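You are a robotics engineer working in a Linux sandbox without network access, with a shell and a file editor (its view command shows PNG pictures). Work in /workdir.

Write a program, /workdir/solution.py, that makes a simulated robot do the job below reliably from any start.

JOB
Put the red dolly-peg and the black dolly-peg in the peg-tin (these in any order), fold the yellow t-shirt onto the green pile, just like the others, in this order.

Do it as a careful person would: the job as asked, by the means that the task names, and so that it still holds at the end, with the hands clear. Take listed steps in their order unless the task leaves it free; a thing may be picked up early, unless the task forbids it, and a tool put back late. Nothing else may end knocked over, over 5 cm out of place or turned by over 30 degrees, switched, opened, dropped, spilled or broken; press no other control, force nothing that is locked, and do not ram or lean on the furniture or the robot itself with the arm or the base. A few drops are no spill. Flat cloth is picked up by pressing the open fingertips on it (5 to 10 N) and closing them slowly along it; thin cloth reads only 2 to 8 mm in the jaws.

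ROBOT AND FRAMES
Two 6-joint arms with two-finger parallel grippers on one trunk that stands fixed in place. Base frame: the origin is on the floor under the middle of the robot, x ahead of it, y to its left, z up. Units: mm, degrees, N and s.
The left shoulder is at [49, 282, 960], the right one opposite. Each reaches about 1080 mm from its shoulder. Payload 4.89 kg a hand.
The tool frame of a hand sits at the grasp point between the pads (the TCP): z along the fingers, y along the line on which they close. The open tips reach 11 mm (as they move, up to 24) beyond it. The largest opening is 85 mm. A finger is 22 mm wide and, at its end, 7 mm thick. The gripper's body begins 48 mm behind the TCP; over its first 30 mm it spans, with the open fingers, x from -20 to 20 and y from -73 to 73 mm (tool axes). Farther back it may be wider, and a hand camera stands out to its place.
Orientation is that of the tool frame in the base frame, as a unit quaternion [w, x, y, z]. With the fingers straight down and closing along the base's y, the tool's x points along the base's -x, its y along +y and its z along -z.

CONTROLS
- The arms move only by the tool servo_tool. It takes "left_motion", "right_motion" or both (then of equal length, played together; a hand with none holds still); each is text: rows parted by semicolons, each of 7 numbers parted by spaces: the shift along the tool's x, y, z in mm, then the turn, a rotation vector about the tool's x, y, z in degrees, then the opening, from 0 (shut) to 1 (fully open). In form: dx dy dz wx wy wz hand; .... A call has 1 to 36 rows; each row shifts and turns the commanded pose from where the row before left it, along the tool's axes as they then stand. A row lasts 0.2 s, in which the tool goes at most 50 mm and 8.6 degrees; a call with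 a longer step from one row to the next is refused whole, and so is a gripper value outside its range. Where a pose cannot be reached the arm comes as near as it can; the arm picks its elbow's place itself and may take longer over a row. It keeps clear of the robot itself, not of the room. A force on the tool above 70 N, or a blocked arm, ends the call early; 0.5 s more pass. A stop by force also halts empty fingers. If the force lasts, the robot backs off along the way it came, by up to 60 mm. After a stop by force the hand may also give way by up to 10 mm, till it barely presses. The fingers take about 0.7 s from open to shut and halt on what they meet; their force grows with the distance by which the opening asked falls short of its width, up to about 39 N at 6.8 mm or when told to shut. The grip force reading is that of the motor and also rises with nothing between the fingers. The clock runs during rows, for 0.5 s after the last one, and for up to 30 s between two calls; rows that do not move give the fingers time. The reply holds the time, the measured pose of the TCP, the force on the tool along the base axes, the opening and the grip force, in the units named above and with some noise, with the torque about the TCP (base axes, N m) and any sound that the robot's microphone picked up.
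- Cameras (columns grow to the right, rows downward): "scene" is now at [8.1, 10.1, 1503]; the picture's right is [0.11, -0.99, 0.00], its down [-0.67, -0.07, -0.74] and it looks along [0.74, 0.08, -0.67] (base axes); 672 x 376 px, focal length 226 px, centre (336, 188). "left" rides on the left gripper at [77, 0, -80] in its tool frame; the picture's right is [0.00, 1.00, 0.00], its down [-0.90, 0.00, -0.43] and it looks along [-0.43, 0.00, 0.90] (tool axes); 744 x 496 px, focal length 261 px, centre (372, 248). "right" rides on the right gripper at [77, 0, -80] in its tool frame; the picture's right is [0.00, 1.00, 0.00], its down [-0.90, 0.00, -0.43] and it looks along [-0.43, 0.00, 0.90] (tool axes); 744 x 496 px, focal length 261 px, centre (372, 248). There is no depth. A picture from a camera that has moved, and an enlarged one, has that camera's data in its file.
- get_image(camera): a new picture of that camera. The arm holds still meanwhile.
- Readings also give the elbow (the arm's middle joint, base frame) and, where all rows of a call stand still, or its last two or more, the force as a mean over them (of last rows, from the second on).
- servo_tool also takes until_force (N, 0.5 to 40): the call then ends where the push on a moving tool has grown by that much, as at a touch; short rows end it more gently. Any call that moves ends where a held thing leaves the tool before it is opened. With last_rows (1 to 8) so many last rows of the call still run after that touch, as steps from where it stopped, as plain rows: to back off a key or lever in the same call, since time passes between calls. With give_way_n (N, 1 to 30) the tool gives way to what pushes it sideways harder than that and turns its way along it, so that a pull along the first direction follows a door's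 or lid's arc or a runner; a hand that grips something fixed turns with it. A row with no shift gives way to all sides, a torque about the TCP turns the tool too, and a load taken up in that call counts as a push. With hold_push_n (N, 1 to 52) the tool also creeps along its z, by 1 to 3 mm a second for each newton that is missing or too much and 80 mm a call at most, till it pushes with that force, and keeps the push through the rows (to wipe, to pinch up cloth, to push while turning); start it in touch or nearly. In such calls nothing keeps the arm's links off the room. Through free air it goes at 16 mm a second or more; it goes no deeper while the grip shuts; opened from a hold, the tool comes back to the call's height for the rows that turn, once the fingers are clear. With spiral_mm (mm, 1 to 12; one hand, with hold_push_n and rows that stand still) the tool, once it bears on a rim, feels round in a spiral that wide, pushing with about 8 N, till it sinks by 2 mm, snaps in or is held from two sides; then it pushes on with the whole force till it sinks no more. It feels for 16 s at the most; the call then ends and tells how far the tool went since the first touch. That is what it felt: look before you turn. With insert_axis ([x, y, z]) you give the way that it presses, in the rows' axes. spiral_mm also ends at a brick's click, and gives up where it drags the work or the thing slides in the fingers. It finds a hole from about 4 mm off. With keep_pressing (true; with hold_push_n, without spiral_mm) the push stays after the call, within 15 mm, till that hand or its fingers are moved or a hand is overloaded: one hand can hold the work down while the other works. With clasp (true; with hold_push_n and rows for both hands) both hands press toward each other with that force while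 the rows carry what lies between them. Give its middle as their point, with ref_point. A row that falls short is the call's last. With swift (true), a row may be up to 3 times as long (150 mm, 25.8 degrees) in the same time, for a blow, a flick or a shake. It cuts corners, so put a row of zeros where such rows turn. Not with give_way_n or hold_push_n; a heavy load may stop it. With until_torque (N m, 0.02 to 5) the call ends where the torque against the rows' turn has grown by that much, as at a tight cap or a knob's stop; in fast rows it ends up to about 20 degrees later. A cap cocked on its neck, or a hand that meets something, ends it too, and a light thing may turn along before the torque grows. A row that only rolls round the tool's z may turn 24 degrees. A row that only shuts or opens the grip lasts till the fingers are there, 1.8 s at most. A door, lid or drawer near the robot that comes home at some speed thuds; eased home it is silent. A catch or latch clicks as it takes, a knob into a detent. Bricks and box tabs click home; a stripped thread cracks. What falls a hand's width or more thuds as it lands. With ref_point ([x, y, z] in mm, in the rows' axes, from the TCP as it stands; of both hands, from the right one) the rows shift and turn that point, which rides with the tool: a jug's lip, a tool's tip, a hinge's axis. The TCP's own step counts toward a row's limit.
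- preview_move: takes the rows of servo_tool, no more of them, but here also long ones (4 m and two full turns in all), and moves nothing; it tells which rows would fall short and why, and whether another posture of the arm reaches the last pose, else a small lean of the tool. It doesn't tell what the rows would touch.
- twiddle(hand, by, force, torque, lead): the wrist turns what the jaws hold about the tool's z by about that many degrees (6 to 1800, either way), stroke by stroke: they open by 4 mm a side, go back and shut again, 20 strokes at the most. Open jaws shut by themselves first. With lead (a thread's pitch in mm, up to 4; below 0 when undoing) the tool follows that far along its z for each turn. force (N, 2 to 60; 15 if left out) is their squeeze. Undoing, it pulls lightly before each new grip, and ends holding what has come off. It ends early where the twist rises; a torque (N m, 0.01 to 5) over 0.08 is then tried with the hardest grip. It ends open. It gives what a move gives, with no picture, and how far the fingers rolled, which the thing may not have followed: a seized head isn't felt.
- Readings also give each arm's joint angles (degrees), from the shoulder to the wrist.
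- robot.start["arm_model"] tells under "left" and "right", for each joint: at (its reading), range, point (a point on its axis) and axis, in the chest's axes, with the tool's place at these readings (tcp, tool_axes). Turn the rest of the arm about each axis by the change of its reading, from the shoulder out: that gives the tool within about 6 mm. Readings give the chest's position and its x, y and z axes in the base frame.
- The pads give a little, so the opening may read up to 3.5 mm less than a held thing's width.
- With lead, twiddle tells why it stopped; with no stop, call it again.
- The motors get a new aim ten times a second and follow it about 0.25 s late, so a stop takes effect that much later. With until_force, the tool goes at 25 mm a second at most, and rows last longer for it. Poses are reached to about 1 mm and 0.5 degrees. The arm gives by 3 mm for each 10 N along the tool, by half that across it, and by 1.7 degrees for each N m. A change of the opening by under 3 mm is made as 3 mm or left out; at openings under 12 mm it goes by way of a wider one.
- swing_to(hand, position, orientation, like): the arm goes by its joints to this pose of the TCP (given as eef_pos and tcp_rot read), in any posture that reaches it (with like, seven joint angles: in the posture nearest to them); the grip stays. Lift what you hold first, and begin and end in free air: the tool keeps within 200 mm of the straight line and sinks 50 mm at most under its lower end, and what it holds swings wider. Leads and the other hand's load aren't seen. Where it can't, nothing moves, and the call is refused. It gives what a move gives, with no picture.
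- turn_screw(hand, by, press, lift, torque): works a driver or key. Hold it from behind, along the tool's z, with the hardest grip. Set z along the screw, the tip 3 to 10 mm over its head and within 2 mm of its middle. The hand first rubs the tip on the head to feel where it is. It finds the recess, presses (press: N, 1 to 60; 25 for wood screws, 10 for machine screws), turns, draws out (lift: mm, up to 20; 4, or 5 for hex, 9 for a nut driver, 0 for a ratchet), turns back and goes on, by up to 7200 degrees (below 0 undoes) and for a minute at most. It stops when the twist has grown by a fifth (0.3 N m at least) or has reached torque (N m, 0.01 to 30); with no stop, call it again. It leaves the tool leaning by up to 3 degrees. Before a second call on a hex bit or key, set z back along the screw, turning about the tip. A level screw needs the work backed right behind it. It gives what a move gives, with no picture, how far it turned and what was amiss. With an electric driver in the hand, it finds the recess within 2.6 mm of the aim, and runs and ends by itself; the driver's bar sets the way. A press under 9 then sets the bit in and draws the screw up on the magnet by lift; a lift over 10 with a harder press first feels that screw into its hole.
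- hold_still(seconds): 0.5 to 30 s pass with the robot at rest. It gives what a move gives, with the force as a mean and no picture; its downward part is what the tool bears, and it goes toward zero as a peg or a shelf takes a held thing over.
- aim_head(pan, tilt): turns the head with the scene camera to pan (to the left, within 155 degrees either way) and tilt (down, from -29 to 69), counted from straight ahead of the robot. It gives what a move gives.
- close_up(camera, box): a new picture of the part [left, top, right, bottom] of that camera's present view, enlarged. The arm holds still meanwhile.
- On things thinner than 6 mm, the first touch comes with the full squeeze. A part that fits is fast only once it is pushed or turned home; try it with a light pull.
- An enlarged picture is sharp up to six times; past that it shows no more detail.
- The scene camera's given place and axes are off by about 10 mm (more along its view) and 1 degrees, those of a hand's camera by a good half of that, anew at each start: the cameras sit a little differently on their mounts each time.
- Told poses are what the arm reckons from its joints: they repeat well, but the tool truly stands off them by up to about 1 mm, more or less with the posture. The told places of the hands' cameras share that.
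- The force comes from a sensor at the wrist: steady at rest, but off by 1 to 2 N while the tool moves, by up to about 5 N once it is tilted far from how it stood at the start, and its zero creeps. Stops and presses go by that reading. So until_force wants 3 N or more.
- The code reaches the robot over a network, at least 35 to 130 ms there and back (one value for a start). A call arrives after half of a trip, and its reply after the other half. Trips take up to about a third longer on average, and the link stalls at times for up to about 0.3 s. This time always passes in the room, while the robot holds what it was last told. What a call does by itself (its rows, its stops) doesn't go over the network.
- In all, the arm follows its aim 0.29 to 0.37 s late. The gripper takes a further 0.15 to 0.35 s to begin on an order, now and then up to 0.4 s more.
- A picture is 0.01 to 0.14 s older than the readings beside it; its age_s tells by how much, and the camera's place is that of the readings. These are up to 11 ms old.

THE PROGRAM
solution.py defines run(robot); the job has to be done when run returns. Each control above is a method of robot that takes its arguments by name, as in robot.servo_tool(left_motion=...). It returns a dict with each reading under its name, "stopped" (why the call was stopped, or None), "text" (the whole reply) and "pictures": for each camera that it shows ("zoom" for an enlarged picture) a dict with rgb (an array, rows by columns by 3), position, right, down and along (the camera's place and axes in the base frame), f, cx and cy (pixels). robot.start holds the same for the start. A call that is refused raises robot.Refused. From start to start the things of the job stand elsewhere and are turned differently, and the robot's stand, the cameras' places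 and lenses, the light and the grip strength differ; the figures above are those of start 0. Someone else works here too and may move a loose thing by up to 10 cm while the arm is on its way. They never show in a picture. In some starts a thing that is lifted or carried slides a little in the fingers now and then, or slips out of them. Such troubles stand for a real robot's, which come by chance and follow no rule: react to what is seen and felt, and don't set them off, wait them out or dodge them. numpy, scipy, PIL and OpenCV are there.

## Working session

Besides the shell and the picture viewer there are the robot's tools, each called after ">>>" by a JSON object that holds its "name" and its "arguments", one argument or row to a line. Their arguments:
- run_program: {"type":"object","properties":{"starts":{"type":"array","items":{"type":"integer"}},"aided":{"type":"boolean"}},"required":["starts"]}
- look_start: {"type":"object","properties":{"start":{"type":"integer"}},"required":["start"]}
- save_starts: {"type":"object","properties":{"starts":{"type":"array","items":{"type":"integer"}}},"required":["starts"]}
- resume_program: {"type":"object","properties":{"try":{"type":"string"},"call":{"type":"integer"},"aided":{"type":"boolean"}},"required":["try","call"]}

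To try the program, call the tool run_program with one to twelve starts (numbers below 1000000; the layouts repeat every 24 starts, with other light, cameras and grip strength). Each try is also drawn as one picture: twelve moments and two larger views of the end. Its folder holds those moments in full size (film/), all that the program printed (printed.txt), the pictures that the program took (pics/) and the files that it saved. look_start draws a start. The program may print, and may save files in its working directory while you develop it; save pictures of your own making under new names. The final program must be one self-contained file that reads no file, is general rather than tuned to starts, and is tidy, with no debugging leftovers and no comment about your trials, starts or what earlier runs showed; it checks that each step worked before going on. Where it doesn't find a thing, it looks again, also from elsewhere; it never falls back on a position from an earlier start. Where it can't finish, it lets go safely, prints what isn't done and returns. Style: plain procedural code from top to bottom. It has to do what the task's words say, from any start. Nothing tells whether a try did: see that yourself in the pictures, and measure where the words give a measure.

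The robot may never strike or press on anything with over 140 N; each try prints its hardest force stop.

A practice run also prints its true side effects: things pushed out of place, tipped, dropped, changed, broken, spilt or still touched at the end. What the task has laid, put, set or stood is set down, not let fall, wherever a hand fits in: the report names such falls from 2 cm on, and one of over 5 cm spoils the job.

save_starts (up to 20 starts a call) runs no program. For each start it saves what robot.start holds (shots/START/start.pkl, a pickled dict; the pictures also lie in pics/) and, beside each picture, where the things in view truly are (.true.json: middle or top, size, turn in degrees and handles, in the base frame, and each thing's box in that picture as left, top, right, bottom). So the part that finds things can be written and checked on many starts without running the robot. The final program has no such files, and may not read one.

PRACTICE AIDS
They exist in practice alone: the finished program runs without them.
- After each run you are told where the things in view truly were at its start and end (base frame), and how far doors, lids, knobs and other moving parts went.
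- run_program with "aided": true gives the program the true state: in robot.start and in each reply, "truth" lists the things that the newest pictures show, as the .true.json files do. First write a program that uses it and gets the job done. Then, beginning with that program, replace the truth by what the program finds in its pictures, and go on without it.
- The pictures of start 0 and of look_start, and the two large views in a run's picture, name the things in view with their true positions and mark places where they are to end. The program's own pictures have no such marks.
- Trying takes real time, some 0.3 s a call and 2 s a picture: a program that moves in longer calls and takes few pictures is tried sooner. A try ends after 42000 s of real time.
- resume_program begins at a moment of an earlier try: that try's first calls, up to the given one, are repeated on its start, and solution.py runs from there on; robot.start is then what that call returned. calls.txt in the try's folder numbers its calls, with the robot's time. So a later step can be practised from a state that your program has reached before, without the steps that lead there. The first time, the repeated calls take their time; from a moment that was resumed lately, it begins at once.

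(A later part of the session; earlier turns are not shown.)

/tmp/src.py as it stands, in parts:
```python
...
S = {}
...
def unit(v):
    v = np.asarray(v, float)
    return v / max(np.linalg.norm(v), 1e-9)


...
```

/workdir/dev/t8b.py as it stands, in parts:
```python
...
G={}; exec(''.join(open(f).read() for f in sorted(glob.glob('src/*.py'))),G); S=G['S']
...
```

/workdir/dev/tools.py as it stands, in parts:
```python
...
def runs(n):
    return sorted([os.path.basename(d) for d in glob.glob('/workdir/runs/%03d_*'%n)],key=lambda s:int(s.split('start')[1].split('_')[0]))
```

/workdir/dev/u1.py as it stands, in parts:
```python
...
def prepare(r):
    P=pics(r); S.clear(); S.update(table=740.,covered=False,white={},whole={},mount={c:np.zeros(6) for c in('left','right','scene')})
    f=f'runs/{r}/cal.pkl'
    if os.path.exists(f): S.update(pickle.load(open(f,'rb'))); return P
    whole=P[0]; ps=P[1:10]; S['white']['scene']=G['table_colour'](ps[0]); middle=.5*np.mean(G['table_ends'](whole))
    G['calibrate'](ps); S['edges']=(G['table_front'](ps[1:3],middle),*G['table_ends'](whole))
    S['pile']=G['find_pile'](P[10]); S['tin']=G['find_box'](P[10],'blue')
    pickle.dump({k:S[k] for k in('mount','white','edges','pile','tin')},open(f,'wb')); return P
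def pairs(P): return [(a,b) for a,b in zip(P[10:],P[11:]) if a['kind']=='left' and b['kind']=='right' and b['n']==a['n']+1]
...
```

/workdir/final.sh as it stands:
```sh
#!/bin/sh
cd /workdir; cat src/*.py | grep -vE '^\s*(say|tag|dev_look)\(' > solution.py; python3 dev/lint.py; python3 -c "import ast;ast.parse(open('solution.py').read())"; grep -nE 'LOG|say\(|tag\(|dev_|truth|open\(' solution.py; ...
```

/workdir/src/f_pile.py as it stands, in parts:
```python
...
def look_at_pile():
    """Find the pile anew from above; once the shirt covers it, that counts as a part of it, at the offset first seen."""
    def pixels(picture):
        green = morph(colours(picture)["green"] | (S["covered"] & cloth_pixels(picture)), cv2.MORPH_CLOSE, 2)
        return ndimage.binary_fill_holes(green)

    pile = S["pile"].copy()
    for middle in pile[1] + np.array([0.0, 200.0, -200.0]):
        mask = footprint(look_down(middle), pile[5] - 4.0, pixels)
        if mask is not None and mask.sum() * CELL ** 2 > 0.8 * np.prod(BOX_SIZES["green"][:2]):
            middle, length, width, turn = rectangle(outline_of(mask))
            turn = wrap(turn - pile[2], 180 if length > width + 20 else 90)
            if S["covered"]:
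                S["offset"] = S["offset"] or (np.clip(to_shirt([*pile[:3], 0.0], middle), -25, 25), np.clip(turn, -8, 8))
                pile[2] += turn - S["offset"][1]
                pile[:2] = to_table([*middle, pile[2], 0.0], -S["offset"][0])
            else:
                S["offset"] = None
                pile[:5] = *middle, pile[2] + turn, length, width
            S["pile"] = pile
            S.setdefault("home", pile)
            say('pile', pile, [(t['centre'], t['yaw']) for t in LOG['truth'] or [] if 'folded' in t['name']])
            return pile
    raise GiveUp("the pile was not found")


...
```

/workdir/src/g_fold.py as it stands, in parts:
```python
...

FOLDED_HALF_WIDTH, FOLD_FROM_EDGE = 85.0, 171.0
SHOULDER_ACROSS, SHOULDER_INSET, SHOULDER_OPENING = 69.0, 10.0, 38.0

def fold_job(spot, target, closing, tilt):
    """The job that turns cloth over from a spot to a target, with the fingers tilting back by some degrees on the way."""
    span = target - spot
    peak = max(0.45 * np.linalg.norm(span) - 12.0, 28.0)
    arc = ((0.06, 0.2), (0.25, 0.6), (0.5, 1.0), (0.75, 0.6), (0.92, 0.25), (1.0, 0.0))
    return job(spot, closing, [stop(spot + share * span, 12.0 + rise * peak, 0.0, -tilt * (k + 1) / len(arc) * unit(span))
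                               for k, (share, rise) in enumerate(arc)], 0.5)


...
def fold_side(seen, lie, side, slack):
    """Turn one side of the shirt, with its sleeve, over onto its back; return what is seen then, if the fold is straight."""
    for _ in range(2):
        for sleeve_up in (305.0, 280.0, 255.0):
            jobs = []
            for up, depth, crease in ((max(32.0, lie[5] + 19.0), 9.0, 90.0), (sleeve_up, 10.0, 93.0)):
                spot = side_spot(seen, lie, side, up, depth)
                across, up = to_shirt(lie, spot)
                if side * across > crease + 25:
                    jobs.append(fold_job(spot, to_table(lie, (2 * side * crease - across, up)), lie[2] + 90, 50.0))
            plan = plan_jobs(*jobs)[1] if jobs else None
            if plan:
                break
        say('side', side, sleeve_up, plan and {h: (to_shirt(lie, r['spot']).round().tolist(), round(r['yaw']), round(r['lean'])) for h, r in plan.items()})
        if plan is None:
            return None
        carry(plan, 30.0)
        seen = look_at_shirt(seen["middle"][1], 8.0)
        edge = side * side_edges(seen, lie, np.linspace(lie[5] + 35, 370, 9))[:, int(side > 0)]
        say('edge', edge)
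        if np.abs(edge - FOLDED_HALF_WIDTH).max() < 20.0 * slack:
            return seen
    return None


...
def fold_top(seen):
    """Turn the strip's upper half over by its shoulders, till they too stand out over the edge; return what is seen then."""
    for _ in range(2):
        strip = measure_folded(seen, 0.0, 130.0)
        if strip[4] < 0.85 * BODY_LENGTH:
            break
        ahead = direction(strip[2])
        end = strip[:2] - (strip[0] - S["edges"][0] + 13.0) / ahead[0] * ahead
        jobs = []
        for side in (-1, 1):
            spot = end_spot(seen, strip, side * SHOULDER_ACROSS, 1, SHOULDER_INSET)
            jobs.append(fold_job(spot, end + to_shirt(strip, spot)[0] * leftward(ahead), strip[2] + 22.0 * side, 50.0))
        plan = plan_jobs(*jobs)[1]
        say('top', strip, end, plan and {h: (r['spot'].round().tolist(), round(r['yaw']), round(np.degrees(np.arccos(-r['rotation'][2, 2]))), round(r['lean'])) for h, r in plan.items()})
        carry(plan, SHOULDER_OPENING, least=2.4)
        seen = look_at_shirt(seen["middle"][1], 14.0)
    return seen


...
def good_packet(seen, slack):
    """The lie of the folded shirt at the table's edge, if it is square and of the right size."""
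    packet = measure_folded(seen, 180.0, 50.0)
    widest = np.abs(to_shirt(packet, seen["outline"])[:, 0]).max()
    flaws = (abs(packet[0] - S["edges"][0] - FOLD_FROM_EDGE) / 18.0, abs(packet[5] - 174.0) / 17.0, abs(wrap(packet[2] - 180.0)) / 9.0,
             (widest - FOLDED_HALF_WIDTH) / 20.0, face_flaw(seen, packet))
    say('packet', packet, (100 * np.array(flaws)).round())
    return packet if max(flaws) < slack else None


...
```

```bash
cd /workdir && cat > dev/u14.py <<'E'
from u1 import *
def f(r):
    P=prepare(r); st=pairs(P); out=[]; prev=None
    for k,pair in enumerate(st):
        m=G['footprint'](pair,14.)
        if m is None: continue
        pts=G['table_cells']()[m]; ext=np.ptp(pts,axis=0)
        if ext[0]<250 and ext[1]<225 and pts[:,0].min()<S['edges'][0]+5 and prev is not None and prev[1][0]>380:
            log=[]; G['say']=lambda *a:log.append(a)
            s0=G['describe'](prev[0],8.); strip=G['measure_folded'](s0,0.,130.)
            sh=[G['end_spot'](s0,strip,a,1,10.)[0]-S['edges'][0] for a in(-69,69)]
            seen=G['describe'](pair,14.); G['good_packet'](seen,1.); l=log[-1]
            out.append('#%d hem %3.0f len %3.0f w %3.0f sh %s -> fold %3.0f len %3.0f w %3.0f flaws %s'%(pair[0]['n'],strip[0]-S['edges'][0],strip[4],strip[5],np.round(sh),l[1][0]-S['edges'][0],l[1][4],l[1][5],l[2]))
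        prev=pair,ext
    return '\n'.join('%s e%d %s'%(r,S['edges'][0],o) for o in out)
with mp.get_context('fork').Pool(2) as p:
    for x in p.map(f,sum([runs(int(a)) for a in sys.argv[1:]],[]),1): print(x)
E
timeout 570 python3 dev/u14.py 18 20
```

```text
018_start121 e590 #157 hem -15 len 420 w 179 sh [378. 382.] -> fold 165 len 186 w 189 flaws [33. 89.  6. 51. 78.]
018_start123 e592 #186 hem -18 len 419 w 187 sh [376. 384.] -> fold 168 len 191 w 196 flaws [ 15. 132.   3.  73.  73.]
018_start124 e592 #169 hem -13 len 419 w 178 sh [366. 380.] -> fold 165 len 182 w 184 flaws [33. 57. 21. 53. 83.]
018_start125 e590 #151 hem -18 len 423 w 174 sh [378. 378.] -> fold 167 len 195 w 182 flaws [23. 47. 16. 47. 78.]
018_start128 e590 #158 hem -19 len 423 w 180 sh [374. 384.] -> fold 166 len 195 w 186 flaws [29. 70. 25. 49. 73.]
018_start130 e590 #168 hem -16 len 417 w 175 sh [374. 378.] -> fold 166 len 201 w 181 flaws [25. 39. 42. 44. 78.]
018_start131 e590 #169 hem -18 len 426 w 178 sh [380. 380.] -> fold 171 len 195 w 185 flaws [ 2. 63. 30. 50. 78.]
018_start131 e590 #386 hem -19 len 414 w 178 sh [376. 374.] -> fold 165 len 188 w 182 flaws [34. 44. 20. 55. 73.]
018_start134 e640 #169 hem -19 len 426 w 183 sh [374. 382.] -> fold 155 len 181 w 192 flaws [ 87. 104.  10.  60.  73.]
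018_start135 e590 #148 hem -18 len 423 w 185 sh [372. 384.] -> fold 164 len 194 w 192 flaws [ 41. 103.   2.  69.  73.]
018_start137 e590 #160 hem -19 len 422 w 178 sh [370. 382.] -> fold 169 len 193 w 185 flaws [ 9. 67. 15. 49. 73.]
018_start138 e590 #160 hem -18 len 424 w 182 sh [380. 384.] -> fold 164 len 188 w 190 flaws [37. 93.  9. 62. 78.]
018_start142 e638 #171 hem -15 len 423 w 186 sh [386. 390.] -> fold 155 len 195 w 196 flaws [ 89. 130.  69.  73.  78.]
020_start144 e590 #172 hem -16 len 417 w 167 sh [372. 384.] -> fold 166 len 193 w 174 flaws [29.  3.  5. 27. 83.]
020_start146 e590 #180 hem -17 len 418 w 167 sh [368. 382.] -> fold 163 len 197 w 175 flaws [43.  8. 14. 27. 83.]
020_start148 e590 #182 hem -14 len 421 w 173 sh [380. 386.] -> fold 170 len 187 w 181 flaws [ 7. 40.  8. 45. 83.]
020_start150 e588 #162 hem -19 len 418 w 171 sh [376. 380.] -> fold 170 len 195 w 173 flaws [ 7.  5. 13. 14. 88.]
020_start151 e590 #190 hem -18 len 421 w 165 sh [372. 380.] -> fold 161 len 192 w 173 flaws [54.  5. 20. 29. 83.]
020_start153 e590 #190 hem -17 len 431 w 167 sh [380. 384.] -> fold 167 len 202 w 174 flaws [20.  0. 11. 20. 83.]
020_start153 e590 #393 hem -19 len 423 w 169 sh [380. 388.] -> fold 167 len 205 w 181 flaws [21. 43. 21. 36. 78.]
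020_start156 e590 #173 hem -18 len 417 w 170 sh [372. 376.] -> fold 165 len 189 w 179 flaws [35. 27. 20. 39. 78.]
020_start157 e590 #149 hem -12 len 412 w 168 sh [372. 384.] -> fold 169 len 180 w 174 flaws [10.  3. 13. 17. 78.]
020_start158 e640 #173 hem -14 len 422 w 180 sh [376. 372.] -> fold 157 len 184 w 192 flaws [ 76. 106.  17.  72.  78.]
020_start158 e640 #275 hem -15 len 422 w 176 sh [388. 374.] -> fold 150 len 171 w 183 flaws [115.  55.  20.  46.  83.]
020_start158 e640 #404 hem -16 len 422 w 172 sh [388. 378.] -> fold 146 len 169 w 181 flaws [142.  40.  43.  37.  78.]
020_start158 e640 #539 hem -16 len 427 w 171 sh [384. 380.] -> fold 162 len 183 w 179 flaws [49. 32.  5. 42. 83.]
020_start160 e590 #171 hem -17 len 424 w 169 sh [374. 386.] -> fold 166 len 190 w 178 flaws [30. 24. 15. 27. 83.]
020_start163 e590 #557 hem -20 len 410 w 169 sh [368. 366.] -> fold 160 len 176 w 176 flaws [61. 14.  4. 23. 83.]
020_start163 e590 #842 hem -16 len 404 w 162 sh [364. 370.] -> fold 159 len 179 w 165 flaws [ 66.  52.  14.  -5. 107.]
020_start165 e590 #181 hem -14 len 417 w 164 sh [372. 368.] -> fold 166 len 182 w 169 flaws [26. 29. 10.  0. 83.]
```

```bash
cd /workdir && head -5 runs/020_start158/calls.txt | cut -c1-300; awk '($1+0>=146 && $1+0<=176) || ($1+0>=266 && $1+0<=277) || ($1+0>=394 && $1+0<=406)|| ($1+0>=528 && $1+0<=541)' runs/020_start158/calls.txt | cut -c1-220; ls runs/020_start158
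```

```text
1 1.1 s aim_head
2 3.3 s servo_tool
3 3.4 s get_image
4 3.4 s close_up
5 5.6 s servo_tool
146 292.8 s servo_tool
147 292.9 s get_image
148 292.9 s get_image
149 295.7 s servo_tool
150 299.6 s servo_tool
151 302.1 s servo_tool
152 305.0 s servo_tool
153 306.8 s servo_tool
154 307.9 s servo_tool
155 312.5 s servo_tool
156 314.1 s servo_tool
157 316.9 s servo_tool
158 316.9 s close_up
159 319.5 s servo_tool
160 319.6 s get_image
161 319.6 s get_image
162 322.5 s servo_tool
163 327.6 s servo_tool
164 330.0 s servo_tool
165 333.0 s servo_tool
166 334.8 s servo_tool
167 335.9 s servo_tool
168 341.5 s servo_tool
169 343.1 s servo_tool
170 346.6 s servo_tool
171 346.6 s close_up
172 349.3 s servo_tool
173 349.3 s get_image
174 349.4 s get_image
175 352.0 s servo_tool
176 356.7 s servo_tool
266 560.4 s get_image
267 564.0 s servo_tool
268 568.6 s servo_tool
269 571.1 s servo_tool
270 574.0 s servo_tool
271 576.6 s servo_tool
272 576.7 s close_up
273 581.8 s servo_tool
274 584.1 s servo_tool
275 584.2 s get_image
276 584.3 s get_image
277 586.9 s servo_tool
394 880.4 s get_image
395 880.5 s get_image
396 883.8 s servo_tool
397 888.1 s servo_tool
398 891.5 s servo_tool
399 894.5 s servo_tool
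400 897.2 s servo_tool
401 897.3 s close_up
402 903.1 s servo_tool
403 905.5 s servo_tool
404 905.6 s get_image
405 905.6 s get_image
406 908.0 s servo_tool
528 1196.3 s servo_tool
529 1201.7 s servo_tool
530 1204.6 s servo_tool
531 1204.7 s get_image
532 1204.8 s get_image
533 1208.0 s servo_tool
534 1212.6 s servo_tool
535 1215.2 s servo_tool
536 1215.2 s get_image
537 1215.3 s get_image
538 1216.4 s servo_tool
539 1216.5 s get_image
540 1216.6 s get_image
541 1220.6 s servo_tool
cal.pkl
calls.txt
film
film.png
pics
printed.txt
solution.py
```

```bash
cd /workdir && grep -H -E "^\s*(top|packet) " runs/01[2-7]_*/log.txt runs/019_*/log.txt 2>/dev/null | grep -E "start(14|22|134|142)/" | cut -c1-260; echo; grep -H -E "^\s*(top|packet) " runs/016_*/log.txt | cut -c1-260 | head -30
```

```text
runs/013_start22/log.txt:   packet [691.8, -7.0, -1.9, 0.0, 235.7, 179.5]
runs/013_start22/log.txt:   packet [675.8, -267.4, -0.0, 0.0, 237.2, 185.7]
runs/014_start22/log.txt:   packet True [694.4, 57.6, 0.5, 0.0, 234.6, 186.3]
runs/016_start14/log.txt:   top [620.2, 7.4, 0.7, 0.0, 422.7, 168.6] [625.0, 7.4] 281.5 {'right': ([1016.0, -55.0], 59, 35, 0), 'left': ([1018.0, 79.0], -52, 30, 0)}
runs/016_start14/log.txt:   packet False [801.9, 9.2, 180.7, 0.0, 190.8, 181.9] 624
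runs/016_start22/log.txt:   top [621.7, 6.7, 2.6, 0.0, 380.8, 174.7] [625.0, 6.8] 249.7 {'right': ([982.0, -42.0], 61, 25, 0), 'left': ([978.0, 90.0], -60, 20, 0)}
runs/016_start22/log.txt:   packet True [760.4, 21.8, 186.4, 0.0, 163.0, 178.2] 0
runs/017_start22/log.txt:   top [620.5, 45.5, 0.7, 0.0, 422.6, 177.7] [625.0, 45.5] {'right': ([1012.0, -22.0], 54, 35, 0), 'left': ([1012.0, 128.0], -52, 25, 0)}
runs/017_start22/log.txt:   packet [779.4, 37.6, 177.3, 0.0, 180.2, 188.4] [164.0, 14.0, 30.0, 53.0, 73.0]
runs/017_start22/log.txt:    packet = fold_on_table(slack)

runs/016_start10/log.txt:   top [574.1, 19.9, 0.2, 0.0, 433.7, 180.5] [582.0, 20.0] 243.4 {'right': ([974.0, -45.0], 63, 25, 0), 'left': ([972.0, 87.0], -68, 20, 0)}
runs/016_start10/log.txt:   packet True [731.7, 22.0, 182.6, 0.0, 166.9, 187.9] 0
runs/016_start11/log.txt:   top [576.4, -1.5, 0.5, 0.0, 412.8, 179.1] [572.0, -1.5] 236.7 {'right': ([966.0, -63.0], 64, 20, 0), 'left': ([962.0, 69.0], -67, 20, 0)}
runs/016_start11/log.txt:   packet True [719.7, 3.8, 181.6, 0.0, 146.8, 193.0] 0
runs/016_start12/log.txt:   top [566.7, 17.5, 0.4, 0.0, 421.4, 175.3] [577.0, 17.6] 240.1 {'right': ([964.0, -45.0], 63, 20, 0), 'left': ([974.0, 87.0], -63, 20, 0)}
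runs/016_start12/log.txt:   packet True [724.7, 22.6, 181.7, 0.0, 161.0, 180.8] 0
runs/016_start14/log.txt:   top [620.2, 7.4, 0.7, 0.0, 422.7, 168.6] [625.0, 7.4] 281.5 {'right': ([1016.0, -55.0], 59, 35, 0), 'left': ([1018.0, 79.0], -52, 30, 0)}
runs/016_start14/log.txt:   packet False [801.9, 9.2, 180.7, 0.0, 190.8, 181.9] 624
runs/016_start15/log.txt:   top [573.7, -5.0, -0.6, 0.0, 426.5, 179.3] [577.0, -5.1] 249.4 {'right': ([976.0, -77.0], 67, 25, 0), 'left': ([982.0, 57.0], -64, 25, 0)}
runs/016_start15/log.txt:   packet True [766.3, -10.7, 178.2, 0.0, 201.4, 185.5] 638
runs/016_start17/log.txt:   top [573.1, 11.3, 1.2, 0.0, 420.4, 184.5] [577.0, 11.4] 240.2 {'right': ([970.0, -47.0], 69, 25, 0), 'left': ([970.0, 87.0], -67, 20, 0)}
runs/016_start17/log.txt:   packet True [731.6, 23.7, 185.4, 0.0, 171.5, 188.8] 0
runs/016_start18/log.txt:   top [574.7, -2.3, 1.3, 0.0, 420.0, 175.9] [577.0, -2.2] 236.9 {'right': ([960.0, -59.0], 69, 20, 0), 'left': ([970.0, 73.0], -62, 20, 0)}
runs/016_start18/log.txt:   packet True [718.1, 10.2, 186.0, 0.0, 153.2, 182.9] 0
runs/016_start20/log.txt:   top [588.0, 4.4, 1.6, 0.0, 404.4, 183.7] [577.0, 4.1] 239.4 {'right': ([968.0, -51.0], 60, 20, 0), 'left': ([964.0, 85.0], -66, 20, 0)}
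runs/016_start20/log.txt:   packet True [725.1, 4.3, 180.6, 0.0, 138.2, 196.8] 0
runs/016_start22/log.txt:   top [621.7, 6.7, 2.6, 0.0, 380.8, 174.7] [625.0, 6.8] 249.7 {'right': ([982.0, -42.0], 61, 25, 0), 'left': ([978.0, 90.0], -60, 20, 0)}
runs/016_start22/log.txt:   packet True [760.4, 21.8, 186.4, 0.0, 163.0, 178.2] 0
runs/016_start3/log.txt:   top [574.8, 8.5, 2.6, 0.0, 418.1, 179.7] [577.0, 8.6] 243.0 {'right': ([972.0, -39.0], 66, 25, 0), 'left': ([970.0, 95.0], -65, 20, 0)}
runs/016_start3/log.txt:   packet True [724.9, 20.5, 184.4, 0.0, 164.2, 185.5] 0
runs/016_start4/log.txt:   top [572.8, 4.7, 1.1, 0.0, 427.3, 175.2] [577.0, 4.8] 243.2 {'right': ([972.0, -53.0], 69, 25, 0), 'left': ([972.0, 79.0], -62, 20, 0)}
runs/016_start4/log.txt:   packet True [762.0, 4.5, 179.9, 0.0, 192.3, 181.6] 604
runs/016_start8/log.txt:   top [571.1, -0.1, 1.6, 0.0, 420.0, 182.4] [577.0, 0.1] 243.0 {'right': ([970.0, -55.0], 60, 20, 0), 'left': ([972.0, 77.0], -61, 20, 0)}
runs/016_start8/log.txt:   packet True [725.0, 1.3, 179.9, 0.0, 161.0, 187.4] 0
```

```bash
cd /workdir && cat > dev/u15.py <<'E'
from u1 import *
def f(r,n):
    P=prepare(r); pair=[s for s in pairs(P) if s[0]['n']==n][0]
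    S['pile'][1]=min(S['pile'][1],-435)
    seen=G['describe'](pair,8.); got=[]
    keep=G['carry'],G['look_at_shirt']
    def carry(plan,*a,**k): got.append(plan); raise IndexError
    G['carry']=carry
    try: G['fold_top'](seen)
    except IndexError: pass
    G['carry']=keep[0]
    print(r,n)
    for h,p in got[0].items():
        print('  ',h,'spot',(p['spot']-(S['edges'][0],0)).round(),'yaw',round(p['yaw']),'fingers',p['rotation'][:,2].round(2),'closing',p['rotation'][:,1].round(2),'lean',round(p['lean']))
        print('      ',' '.join(str((w[0]+22*w[1][:,2]-(S['edges'][0],0,740)).round().astype(int)) for w in p['way']),'end fingers',p['way'][-1][1][:,2].round(2),'closing',p['way'][-1][1][:,1].round(2))
for a in sys.argv[1:]:
    r,n=a.split(':'); f(r,int(n))
E
python3 dev/u15.py 020_start158:165 020_start158:269 020_start158:396 020_start158:531 020_start160:$(ls runs/020_start160/pics | grep left | cut -c1-3 | awk '$1+0<171' | tail -1 | sed 's/^0*//') 020_start148:$(ls runs/020_start148/pics | grep left | cut -c1-3 | awk '$1+0<182' | tail -1| sed 's/^0*//')
```

```text
020_start158 165
   right spot [376. -57.] yaw 50 fingers [ 0.32  0.38 -0.87] closing [-0.76  0.65  0.  ] lean 0
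       [352 -58  54] [278 -61 122] [181 -64 189] [ 85 -67 126] [ 19 -69  79] [-12 -69  32] end fingers [ 0.86  0.28 -0.43] closing [-0.5   0.65 -0.57]
   left spot [372.  79.] yaw -56 fingers [ 0.28 -0.42 -0.87] closing [0.83 0.56 0.  ] lean 0
       [348  79  54] [274  77 122] [177  74 189] [ 80  71 126] [14 69 71] [-17  67  32] end fingers [ 0.84 -0.26 -0.47] closing [0.53 0.55 0.65]
020_start158 269
   right spot [388. -75.] yaw 53 fingers [ 0.34  0.46 -0.82] closing [-0.8   0.59  0.  ] lean 0
       [363 -76  56] [287 -77 126] [187 -77 195] [ 86 -78 130] [ 18 -79  77] [-14 -79  32] end fingers [ 0.85  0.28 -0.45] closing [-0.52  0.6  -0.61]
   left spot [374.  57.] yaw -48 fingers [ 0.34 -0.37 -0.87] closing [0.74 0.68 0.  ] lean 0
       [350  57  54] [276  57 122] [179  56 189] [ 82  55 126] [16 54 79] [-15  54  32] end fingers [ 0.87 -0.25 -0.43] closing [0.47 0.67 0.57]
020_start158 396
   right spot [388. -73.] yaw 42 fingers [ 0.37  0.34 -0.87] closing [-0.67  0.74  0.  ] lean 0
       [363 -73  56] [287 -72 125] [186 -71 195] [ 85 -70 132] [ 17 -69  85] [-15 -68  32] end fingers [ 0.88  0.22 -0.41] closing [-0.43  0.74 -0.52]
   left spot [378.  59.] yaw -59 fingers [ 0.3  -0.49 -0.82] closing [0.85 0.52 0.  ] lean 0
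       [354  60  55] [280  61 123] [182  62 191] [ 84  63 127] [18 64 72] [-14  65  32] end fingers [ 0.83 -0.3  -0.47] closing [0.55 0.52 0.65]
020_start158 531
   right spot [384. -77.] yaw 58 fingers [ 0.31  0.48 -0.82] closing [-0.84  0.54  0.  ] lean 0
       [359 -78  56] [284 -77 125] [184 -76 194] [ 85 -75 129] [ 17 -75  73] [-15 -74  32] end fingers [ 0.84  0.28 -0.47] closing [-0.54  0.53 -0.65]
   left spot [380.  61.] yaw -58 fingers [ 0.3  -0.49 -0.82] closing [0.85 0.52 0.  ] lean 0
       [356  62  56] [281  63 124] [183  63 192] [ 84  64 128] [18 64 72] [-14  65  32] end fingers [ 0.83 -0.3  -0.47] closing [0.55 0.53 0.65]
020_start160 163
   right spot [374. -43.] yaw 68 fingers [ 0.16  0.39 -0.91] closing [-0.93  0.37  0.  ] lean 0
       [350 -44  54] [277 -44 121] [180 -45 189] [ 83 -45 126] [ 17 -46  71] [-14 -46  32] end fingers [ 0.8   0.32 -0.51] closing [-0.6   0.37 -0.71]
   left spot [386.  89.] yaw -63 fingers [ 0.16 -0.3  -0.94] closing [0.89 0.46 0.  ] lean 0
       [362  89  54] [285  89 124] [185  88 194] [ 85  88 129] [17 87 73] [-15  87  32] end fingers [ 0.82 -0.3  -0.49] closing [0.57 0.46 0.68]
020_start148 174
   right spot [380. -57.] yaw 67 fingers [ 0.16  0.39 -0.91] closing [-0.92  0.39  0.  ] lean 0
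       [356 -57  54] [281 -56 123] [182 -55 192] [ 84 -54 128] [ 16 -53  72] [-15 -53  32] end fingers [ 0.81  0.31 -0.51] closing [-0.59  0.38 -0.71]
   left spot [386.  75.] yaw -59 fingers [ 0.18 -0.29 -0.94] closing [0.85 0.52 0.  ] lean 0
       [362  76  54] [286  77 124] [186  78 193] [ 86  79 129] [18 80 73] [-14  80  32] end fingers [ 0.83 -0.3  -0.47] closing [0.55 0.52 0.65]
```

```bash
cd /workdir && cat > dev/u16.py <<'E'
from u1 import *
J='018_start121:157 018_start123:186 018_start124:169 018_start125:151 018_start128:158 018_start130:168 018_start131:169 018_start131:386 018_start134:169 018_start135:148 018_start137:160 018_start138:160 018_start142:171 020_start144:172 020_start146:180 020_start148:182 020_start150:162 020_start151:190 020_start153:393 020_start156:173 020_start157:149 020_start158:173 020_start158:275 020_start158:404 020_start158:539 020_start160:171 020_start163:557 020_start163:842 020_start165:181'.split()
def f(a):
    r,n=a.split(':'); P=prepare(r); st=pairs(P); k=[s[0]['n'] for s in st].index(int(n))
    S['pile'][1]=min(S['pile'][1],-435)
    seen=G['describe'](st[k-1],8.); got=[]; keep=G['carry']
    def carry(plan,*a,**k): got.append(plan); raise IndexError
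    G['carry']=carry
    try: G['fold_top'](seen)
    except IndexError: pass
    G['carry']=keep; e=S['edges'][0]
    after=G['describe'](st[k],14.); pk=G['measure_folded'](after,180.,50.)
    pr=G['to_shirt'](pk,after['print'])
    pl=got[0]; sh=np.mean([p['spot'][0] for p in pl.values()])-e
    return a,e,[round(p['yaw']) for p in pl.values()],[round(np.degrees(np.arccos(-p['rotation'][2,2]))) for p in pl.values()],sh,pk[0]-e,pk[0]-e-(sh-13)/2,pk[2]-180,np.percentile(pr[:,1],(2,50,98)).round(),st[k][0]['n']-st[k-1][0]['n']
with mp.get_context('fork').Pool(2) as p:
    for x in sorted(p.map(f,J,1),key=lambda x:np.abs(x[2]).sum()): print('%s e%d yaw %s pitch %s sh %.0f fold %.0f rel %.0f skew %.0f print %s calls %d'%x)
E
timeout 570 python3 dev/u16.py
```

```text
018_start142:171 e638 yaw [39, -62] pitch [35, 35] sh 388 fold 155 rel -33 skew -6 print [18. 64. 84.] calls 8
020_start158:275 e640 yaw [53, -48] pitch [35, 30] sh 381 fold 150 rel -34 skew -2 print [22. 66. 85.] calls 6
020_start158:404 e640 yaw [42, -59] pitch [30, 35] sh 383 fold 146 rel -39 skew -4 print [23. 69. 89.] calls 8
020_start158:173 e640 yaw [50, -56] pitch [30, 30] sh 374 fold 157 rel -23 skew 1 print [17. 61. 80.] calls 8
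018_start134:169 e640 yaw [59, -57] pitch [35, 35] sh 378 fold 155 rel -27 skew 1 print [21. 67. 87.] calls 8
020_start158:539 e640 yaw [58, -58] pitch [35, 35] sh 382 fold 162 rel -22 skew 0 print [20. 63. 84.] calls 8
020_start163:557 e590 yaw [63, -58] pitch [30, 5] sh 367 fold 160 rel -17 skew -0 print [14. 60. 80.] calls 6
018_start128:158 e590 yaw [68, -58] pitch [20, 20] sh 379 fold 166 rel -17 skew 2 print [18. 63. 82.] calls 9
018_start131:169 e590 yaw [64, -62] pitch [20, 20] sh 380 fold 171 rel -13 skew 3 print [15. 58. 77.] calls 8
018_start135:148 e590 yaw [68, -58] pitch [20, 20] sh 378 fold 164 rel -19 skew -0 print [20. 66. 86.] calls 8
020_start146:180 e590 yaw [67, -59] pitch [20, 20] sh 375 fold 163 rel -18 skew -1 print [19. 63. 83.] calls 8
020_start148:182 e590 yaw [67, -59] pitch [25, 20] sh 383 fold 170 rel -15 skew -1 print [18. 63. 82.] calls 8
020_start163:842 e590 yaw [57, -69] pitch [25, 10] sh 367 fold 159 rel -18 skew 1 print [17. 53. 73.] calls 7
018_start124:169 e592 yaw [69, -62] pitch [20, 20] sh 373 fold 165 rel -15 skew -2 print [18. 61. 81.] calls 7
018_start125:151 e590 yaw [68, -63] pitch [20, 20] sh 378 fold 167 rel -16 skew 1 print [13. 57. 76.] calls 8
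018_start130:168 e590 yaw [64, -67] pitch [20, 20] sh 376 fold 166 rel -15 skew 4 print [15. 60. 80.] calls 7
018_start137:160 e590 yaw [68, -63] pitch [20, 20] sh 376 fold 169 rel -12 skew 1 print [16. 61. 81.] calls 8
018_start138:160 e590 yaw [63, -68] pitch [20, 25] sh 382 fold 164 rel -20 skew 1 print [22. 67. 86.] calls 8
020_start150:162 e588 yaw [64, -67] pitch [20, 20] sh 378 fold 170 rel -13 skew 1 print [16. 60. 80.] calls 8
020_start151:190 e590 yaw [68, -63] pitch [20, 20] sh 376 fold 161 rel -20 skew 2 print [19. 64. 84.] calls 7
020_start153:393 e590 yaw [63, -68] pitch [20, 25] sh 384 fold 167 rel -18 skew -2 print [15. 60. 81.] calls 8
020_start160:171 e590 yaw [68, -63] pitch [25, 20] sh 380 fold 166 rel -18 skew 1 print [16. 60. 81.] calls 8
018_start121:157 e590 yaw [68, -68] pitch [20, 25] sh 380 fold 165 rel -19 skew 1 print [17. 61. 81.] calls 8
018_start123:186 e592 yaw [68, -68] pitch [20, 25] sh 380 fold 168 rel -15 skew -0 print [16. 60. 80.] calls 8
018_start131:386 e590 yaw [68, -68] pitch [20, 20] sh 375 fold 165 rel -16 skew 2 print [19. 52. 71.] calls 7
020_start144:172 e590 yaw [69, -67] pitch [20, 25] sh 378 fold 166 rel -17 skew -0 print [14. 60. 80.] calls 8
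020_start156:173 e590 yaw [68, -68] pitch [20, 20] sh 374 fold 165 rel -16 skew -2 print [15. 60. 80.] calls 8
020_start157:149 e590 yaw [68, -68] pitch [20, 25] sh 378 fold 169 rel -13 skew -1 print [15. 61. 81.] calls 9
020_start165:181 e590 yaw [68, -68] pitch [20, 20] sh 370 fold 166 rel -12 skew 1 print [16. 63. 82.] calls 11
```

```bash
cd /workdir && python3 - <<'E'
p='src/g_fold.py'; s=open(p).read()
def rep(a,b):
    global s
    assert s.count(a)==1,a
    s=s.replace(a,b)
rep('FOLD_FROM_EDGE = 85.0, 171.0','FOLD_FROM_EDGE = 85.0, 166.0')
rep('''def fold_job(spot, target, closing, tilt):
    """The job that turns cloth over from a spot to a target, with the fingers tilting back by some degrees on the way."""''','''def fold_job(spot, target, closing, weight):
    """The job that turns cloth over from a spot to a target, with the fingers tilting back on the way."""''')
rep('-tilt * (k + 1) / len(arc) * unit(span))','-50.0 * (k + 1) / len(arc) * unit(span))')
rep('for k, (share, rise) in enumerate(arc)], 0.5)','for k, (share, rise) in enumerate(arc)], weight)')
rep('lie[2] + 90, 50.0))','lie[2] + 90, 0.5))')
rep('strip[2] + 22.0 * side, 50.0))','strip[2] + 22.0 * side, 0.9))')
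rep('FOLD_FROM_EDGE) / 18.0, abs(packet[5] - 174.0) / 17.0','FOLD_FROM_EDGE) / 19.0, abs(packet[5] - 175.0) / 18.0')
open(p,'w').write(s)
E
grep -n "fold_job" src/*.py dev/t31.py; ./final.sh; timeout 570 python3 dev/u16.py
```

```text
src/g_fold.py:9:def fold_job(spot, target, closing, weight):
src/g_fold.py:60:                    jobs.append(fold_job(spot, to_table(lie, (2 * side * crease - across, up)), lie[2] + 90, 0.5))
src/g_fold.py:108:            jobs.append(fold_job(spot, end + to_shirt(strip, spot)[0] * leftward(ahead), strip[2] + 22.0 * side, 0.9))
dev/t31.py:13:        jobs=[G['fold_job'](np.array([e[0]+380,y0+dy+s*A]),np.array([e[0]-13,y0+dy+s*A]),22.*s,50.) for s in (-1,1)]
unused globals []
1815 solution.py
0
53c7c60dcf290bb4a15b1e33870099a0  solution.py
018_start142:171 e638 yaw [39, -62] pitch [35, 35] sh 388 fold 155 rel -33 skew -6 print [18. 64. 84.] calls 8
020_start158:275 e640 yaw [53, -58] pitch [35, 35] sh 381 fold 150 rel -34 skew -2 print [22. 66. 85.] calls 6
020_start158:404 e640 yaw [52, -59] pitch [35, 35] sh 383 fold 146 rel -39 skew -4 print [23. 69. 89.] calls 8
018_start134:169 e640 yaw [59, -57] pitch [35, 35] sh 378 fold 155 rel -27 skew 1 print [21. 67. 87.] calls 8
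020_start158:173 e640 yaw [60, -56] pitch [35, 30] sh 374 fold 157 rel -23 skew 1 print [17. 61. 80.] calls 8
020_start158:539 e640 yaw [58, -58] pitch [35, 35] sh 382 fold 162 rel -22 skew 0 print [20. 63. 84.] calls 8
018_start131:169 e590 yaw [64, -62] pitch [20, 20] sh 380 fold 171 rel -13 skew 3 print [15. 58. 77.] calls 8
018_start124:169 e592 yaw [69, -62] pitch [20, 20] sh 373 fold 165 rel -15 skew -2 print [18. 61. 81.] calls 7
018_start125:151 e590 yaw [68, -63] pitch [20, 20] sh 378 fold 167 rel -16 skew 1 print [13. 57. 76.] calls 8
018_start130:168 e590 yaw [64, -67] pitch [20, 20] sh 376 fold 166 rel -15 skew 4 print [15. 60. 80.] calls 7
018_start137:160 e590 yaw [68, -63] pitch [20, 20] sh 376 fold 169 rel -12 skew 1 print [16. 61. 81.] calls 8
018_start138:160 e590 yaw [63, -68] pitch [20, 25] sh 382 fold 164 rel -20 skew 1 print [22. 67. 86.] calls 8
020_start150:162 e588 yaw [64, -67] pitch [20, 20] sh 378 fold 170 rel -13 skew 1 print [16. 60. 80.] calls 8
020_start151:190 e590 yaw [68, -63] pitch [20, 20] sh 376 fold 161 rel -20 skew 2 print [19. 64. 84.] calls 7
020_start153:393 e590 yaw [63, -68] pitch [20, 25] sh 384 fold 167 rel -18 skew -2 print [15. 60. 81.] calls 8
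020_start160:171 e590 yaw [68, -63] pitch [25, 20] sh 380 fold 166 rel -18 skew 1 print [16. 60. 81.] calls 8
020_start163:557 e590 yaw [63, -68] pitch [30, 10] sh 367 fold 160 rel -17 skew -0 print [14. 60. 80.] calls 6
018_start121:157 e590 yaw [68, -68] pitch [20, 25] sh 380 fold 165 rel -19 skew 1 print [17. 61. 81.] calls 8
018_start123:186 e592 yaw [68, -68] pitch [20, 25] sh 380 fold 168 rel -15 skew -0 print [16. 60. 80.] calls 8
018_start128:158 e590 yaw [68, -68] pitch [20, 25] sh 379 fold 166 rel -17 skew 2 print [18. 63. 82.] calls 9
018_start131:386 e590 yaw [68, -68] pitch [20, 20] sh 375 fold 165 rel -16 skew 2 print [19. 52. 71.] calls 7
018_start135:148 e590 yaw [68, -68] pitch [20, 25] sh 378 fold 164 rel -19 skew -0 print [20. 66. 86.] calls 8
020_start144:172 e590 yaw [69, -67] pitch [20, 25] sh 378 fold 166 rel -17 skew -0 print [14. 60. 80.] calls 8
020_start146:180 e590 yaw [67, -69] pitch [20, 25] sh 375 fold 163 rel -18 skew -1 print [19. 63. 83.] calls 8
020_start148:182 e590 yaw [67, -69] pitch [25, 25] sh 383 fold 170 rel -15 skew -1 print [18. 63. 82.] calls 8
020_start156:173 e590 yaw [68, -68] pitch [20, 20] sh 374 fold 165 rel -16 skew -2 print [15. 60. 80.] calls 8
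020_start157:149 e590 yaw [68, -68] pitch [20, 25] sh 378 fold 169 rel -13 skew -1 print [15. 61. 81.] calls 9
020_start163:842 e590 yaw [67, -69] pitch [30, 10] sh 367 fold 159 rel -18 skew 1 print [17. 53. 73.] calls 7
020_start165:181 e590 yaw [68, -68] pitch [20, 20] sh 370 fold 166 rel -12 skew 1 print [16. 63. 82.] calls 11
```

```bash
cd /workdir && mkdir -p dev/bak022 && cp src/*.py solution.py dev/bak022/ && md5sum solution.py
```

```text
53c7c60dcf290bb4a15b1e33870099a0  solution.py
```

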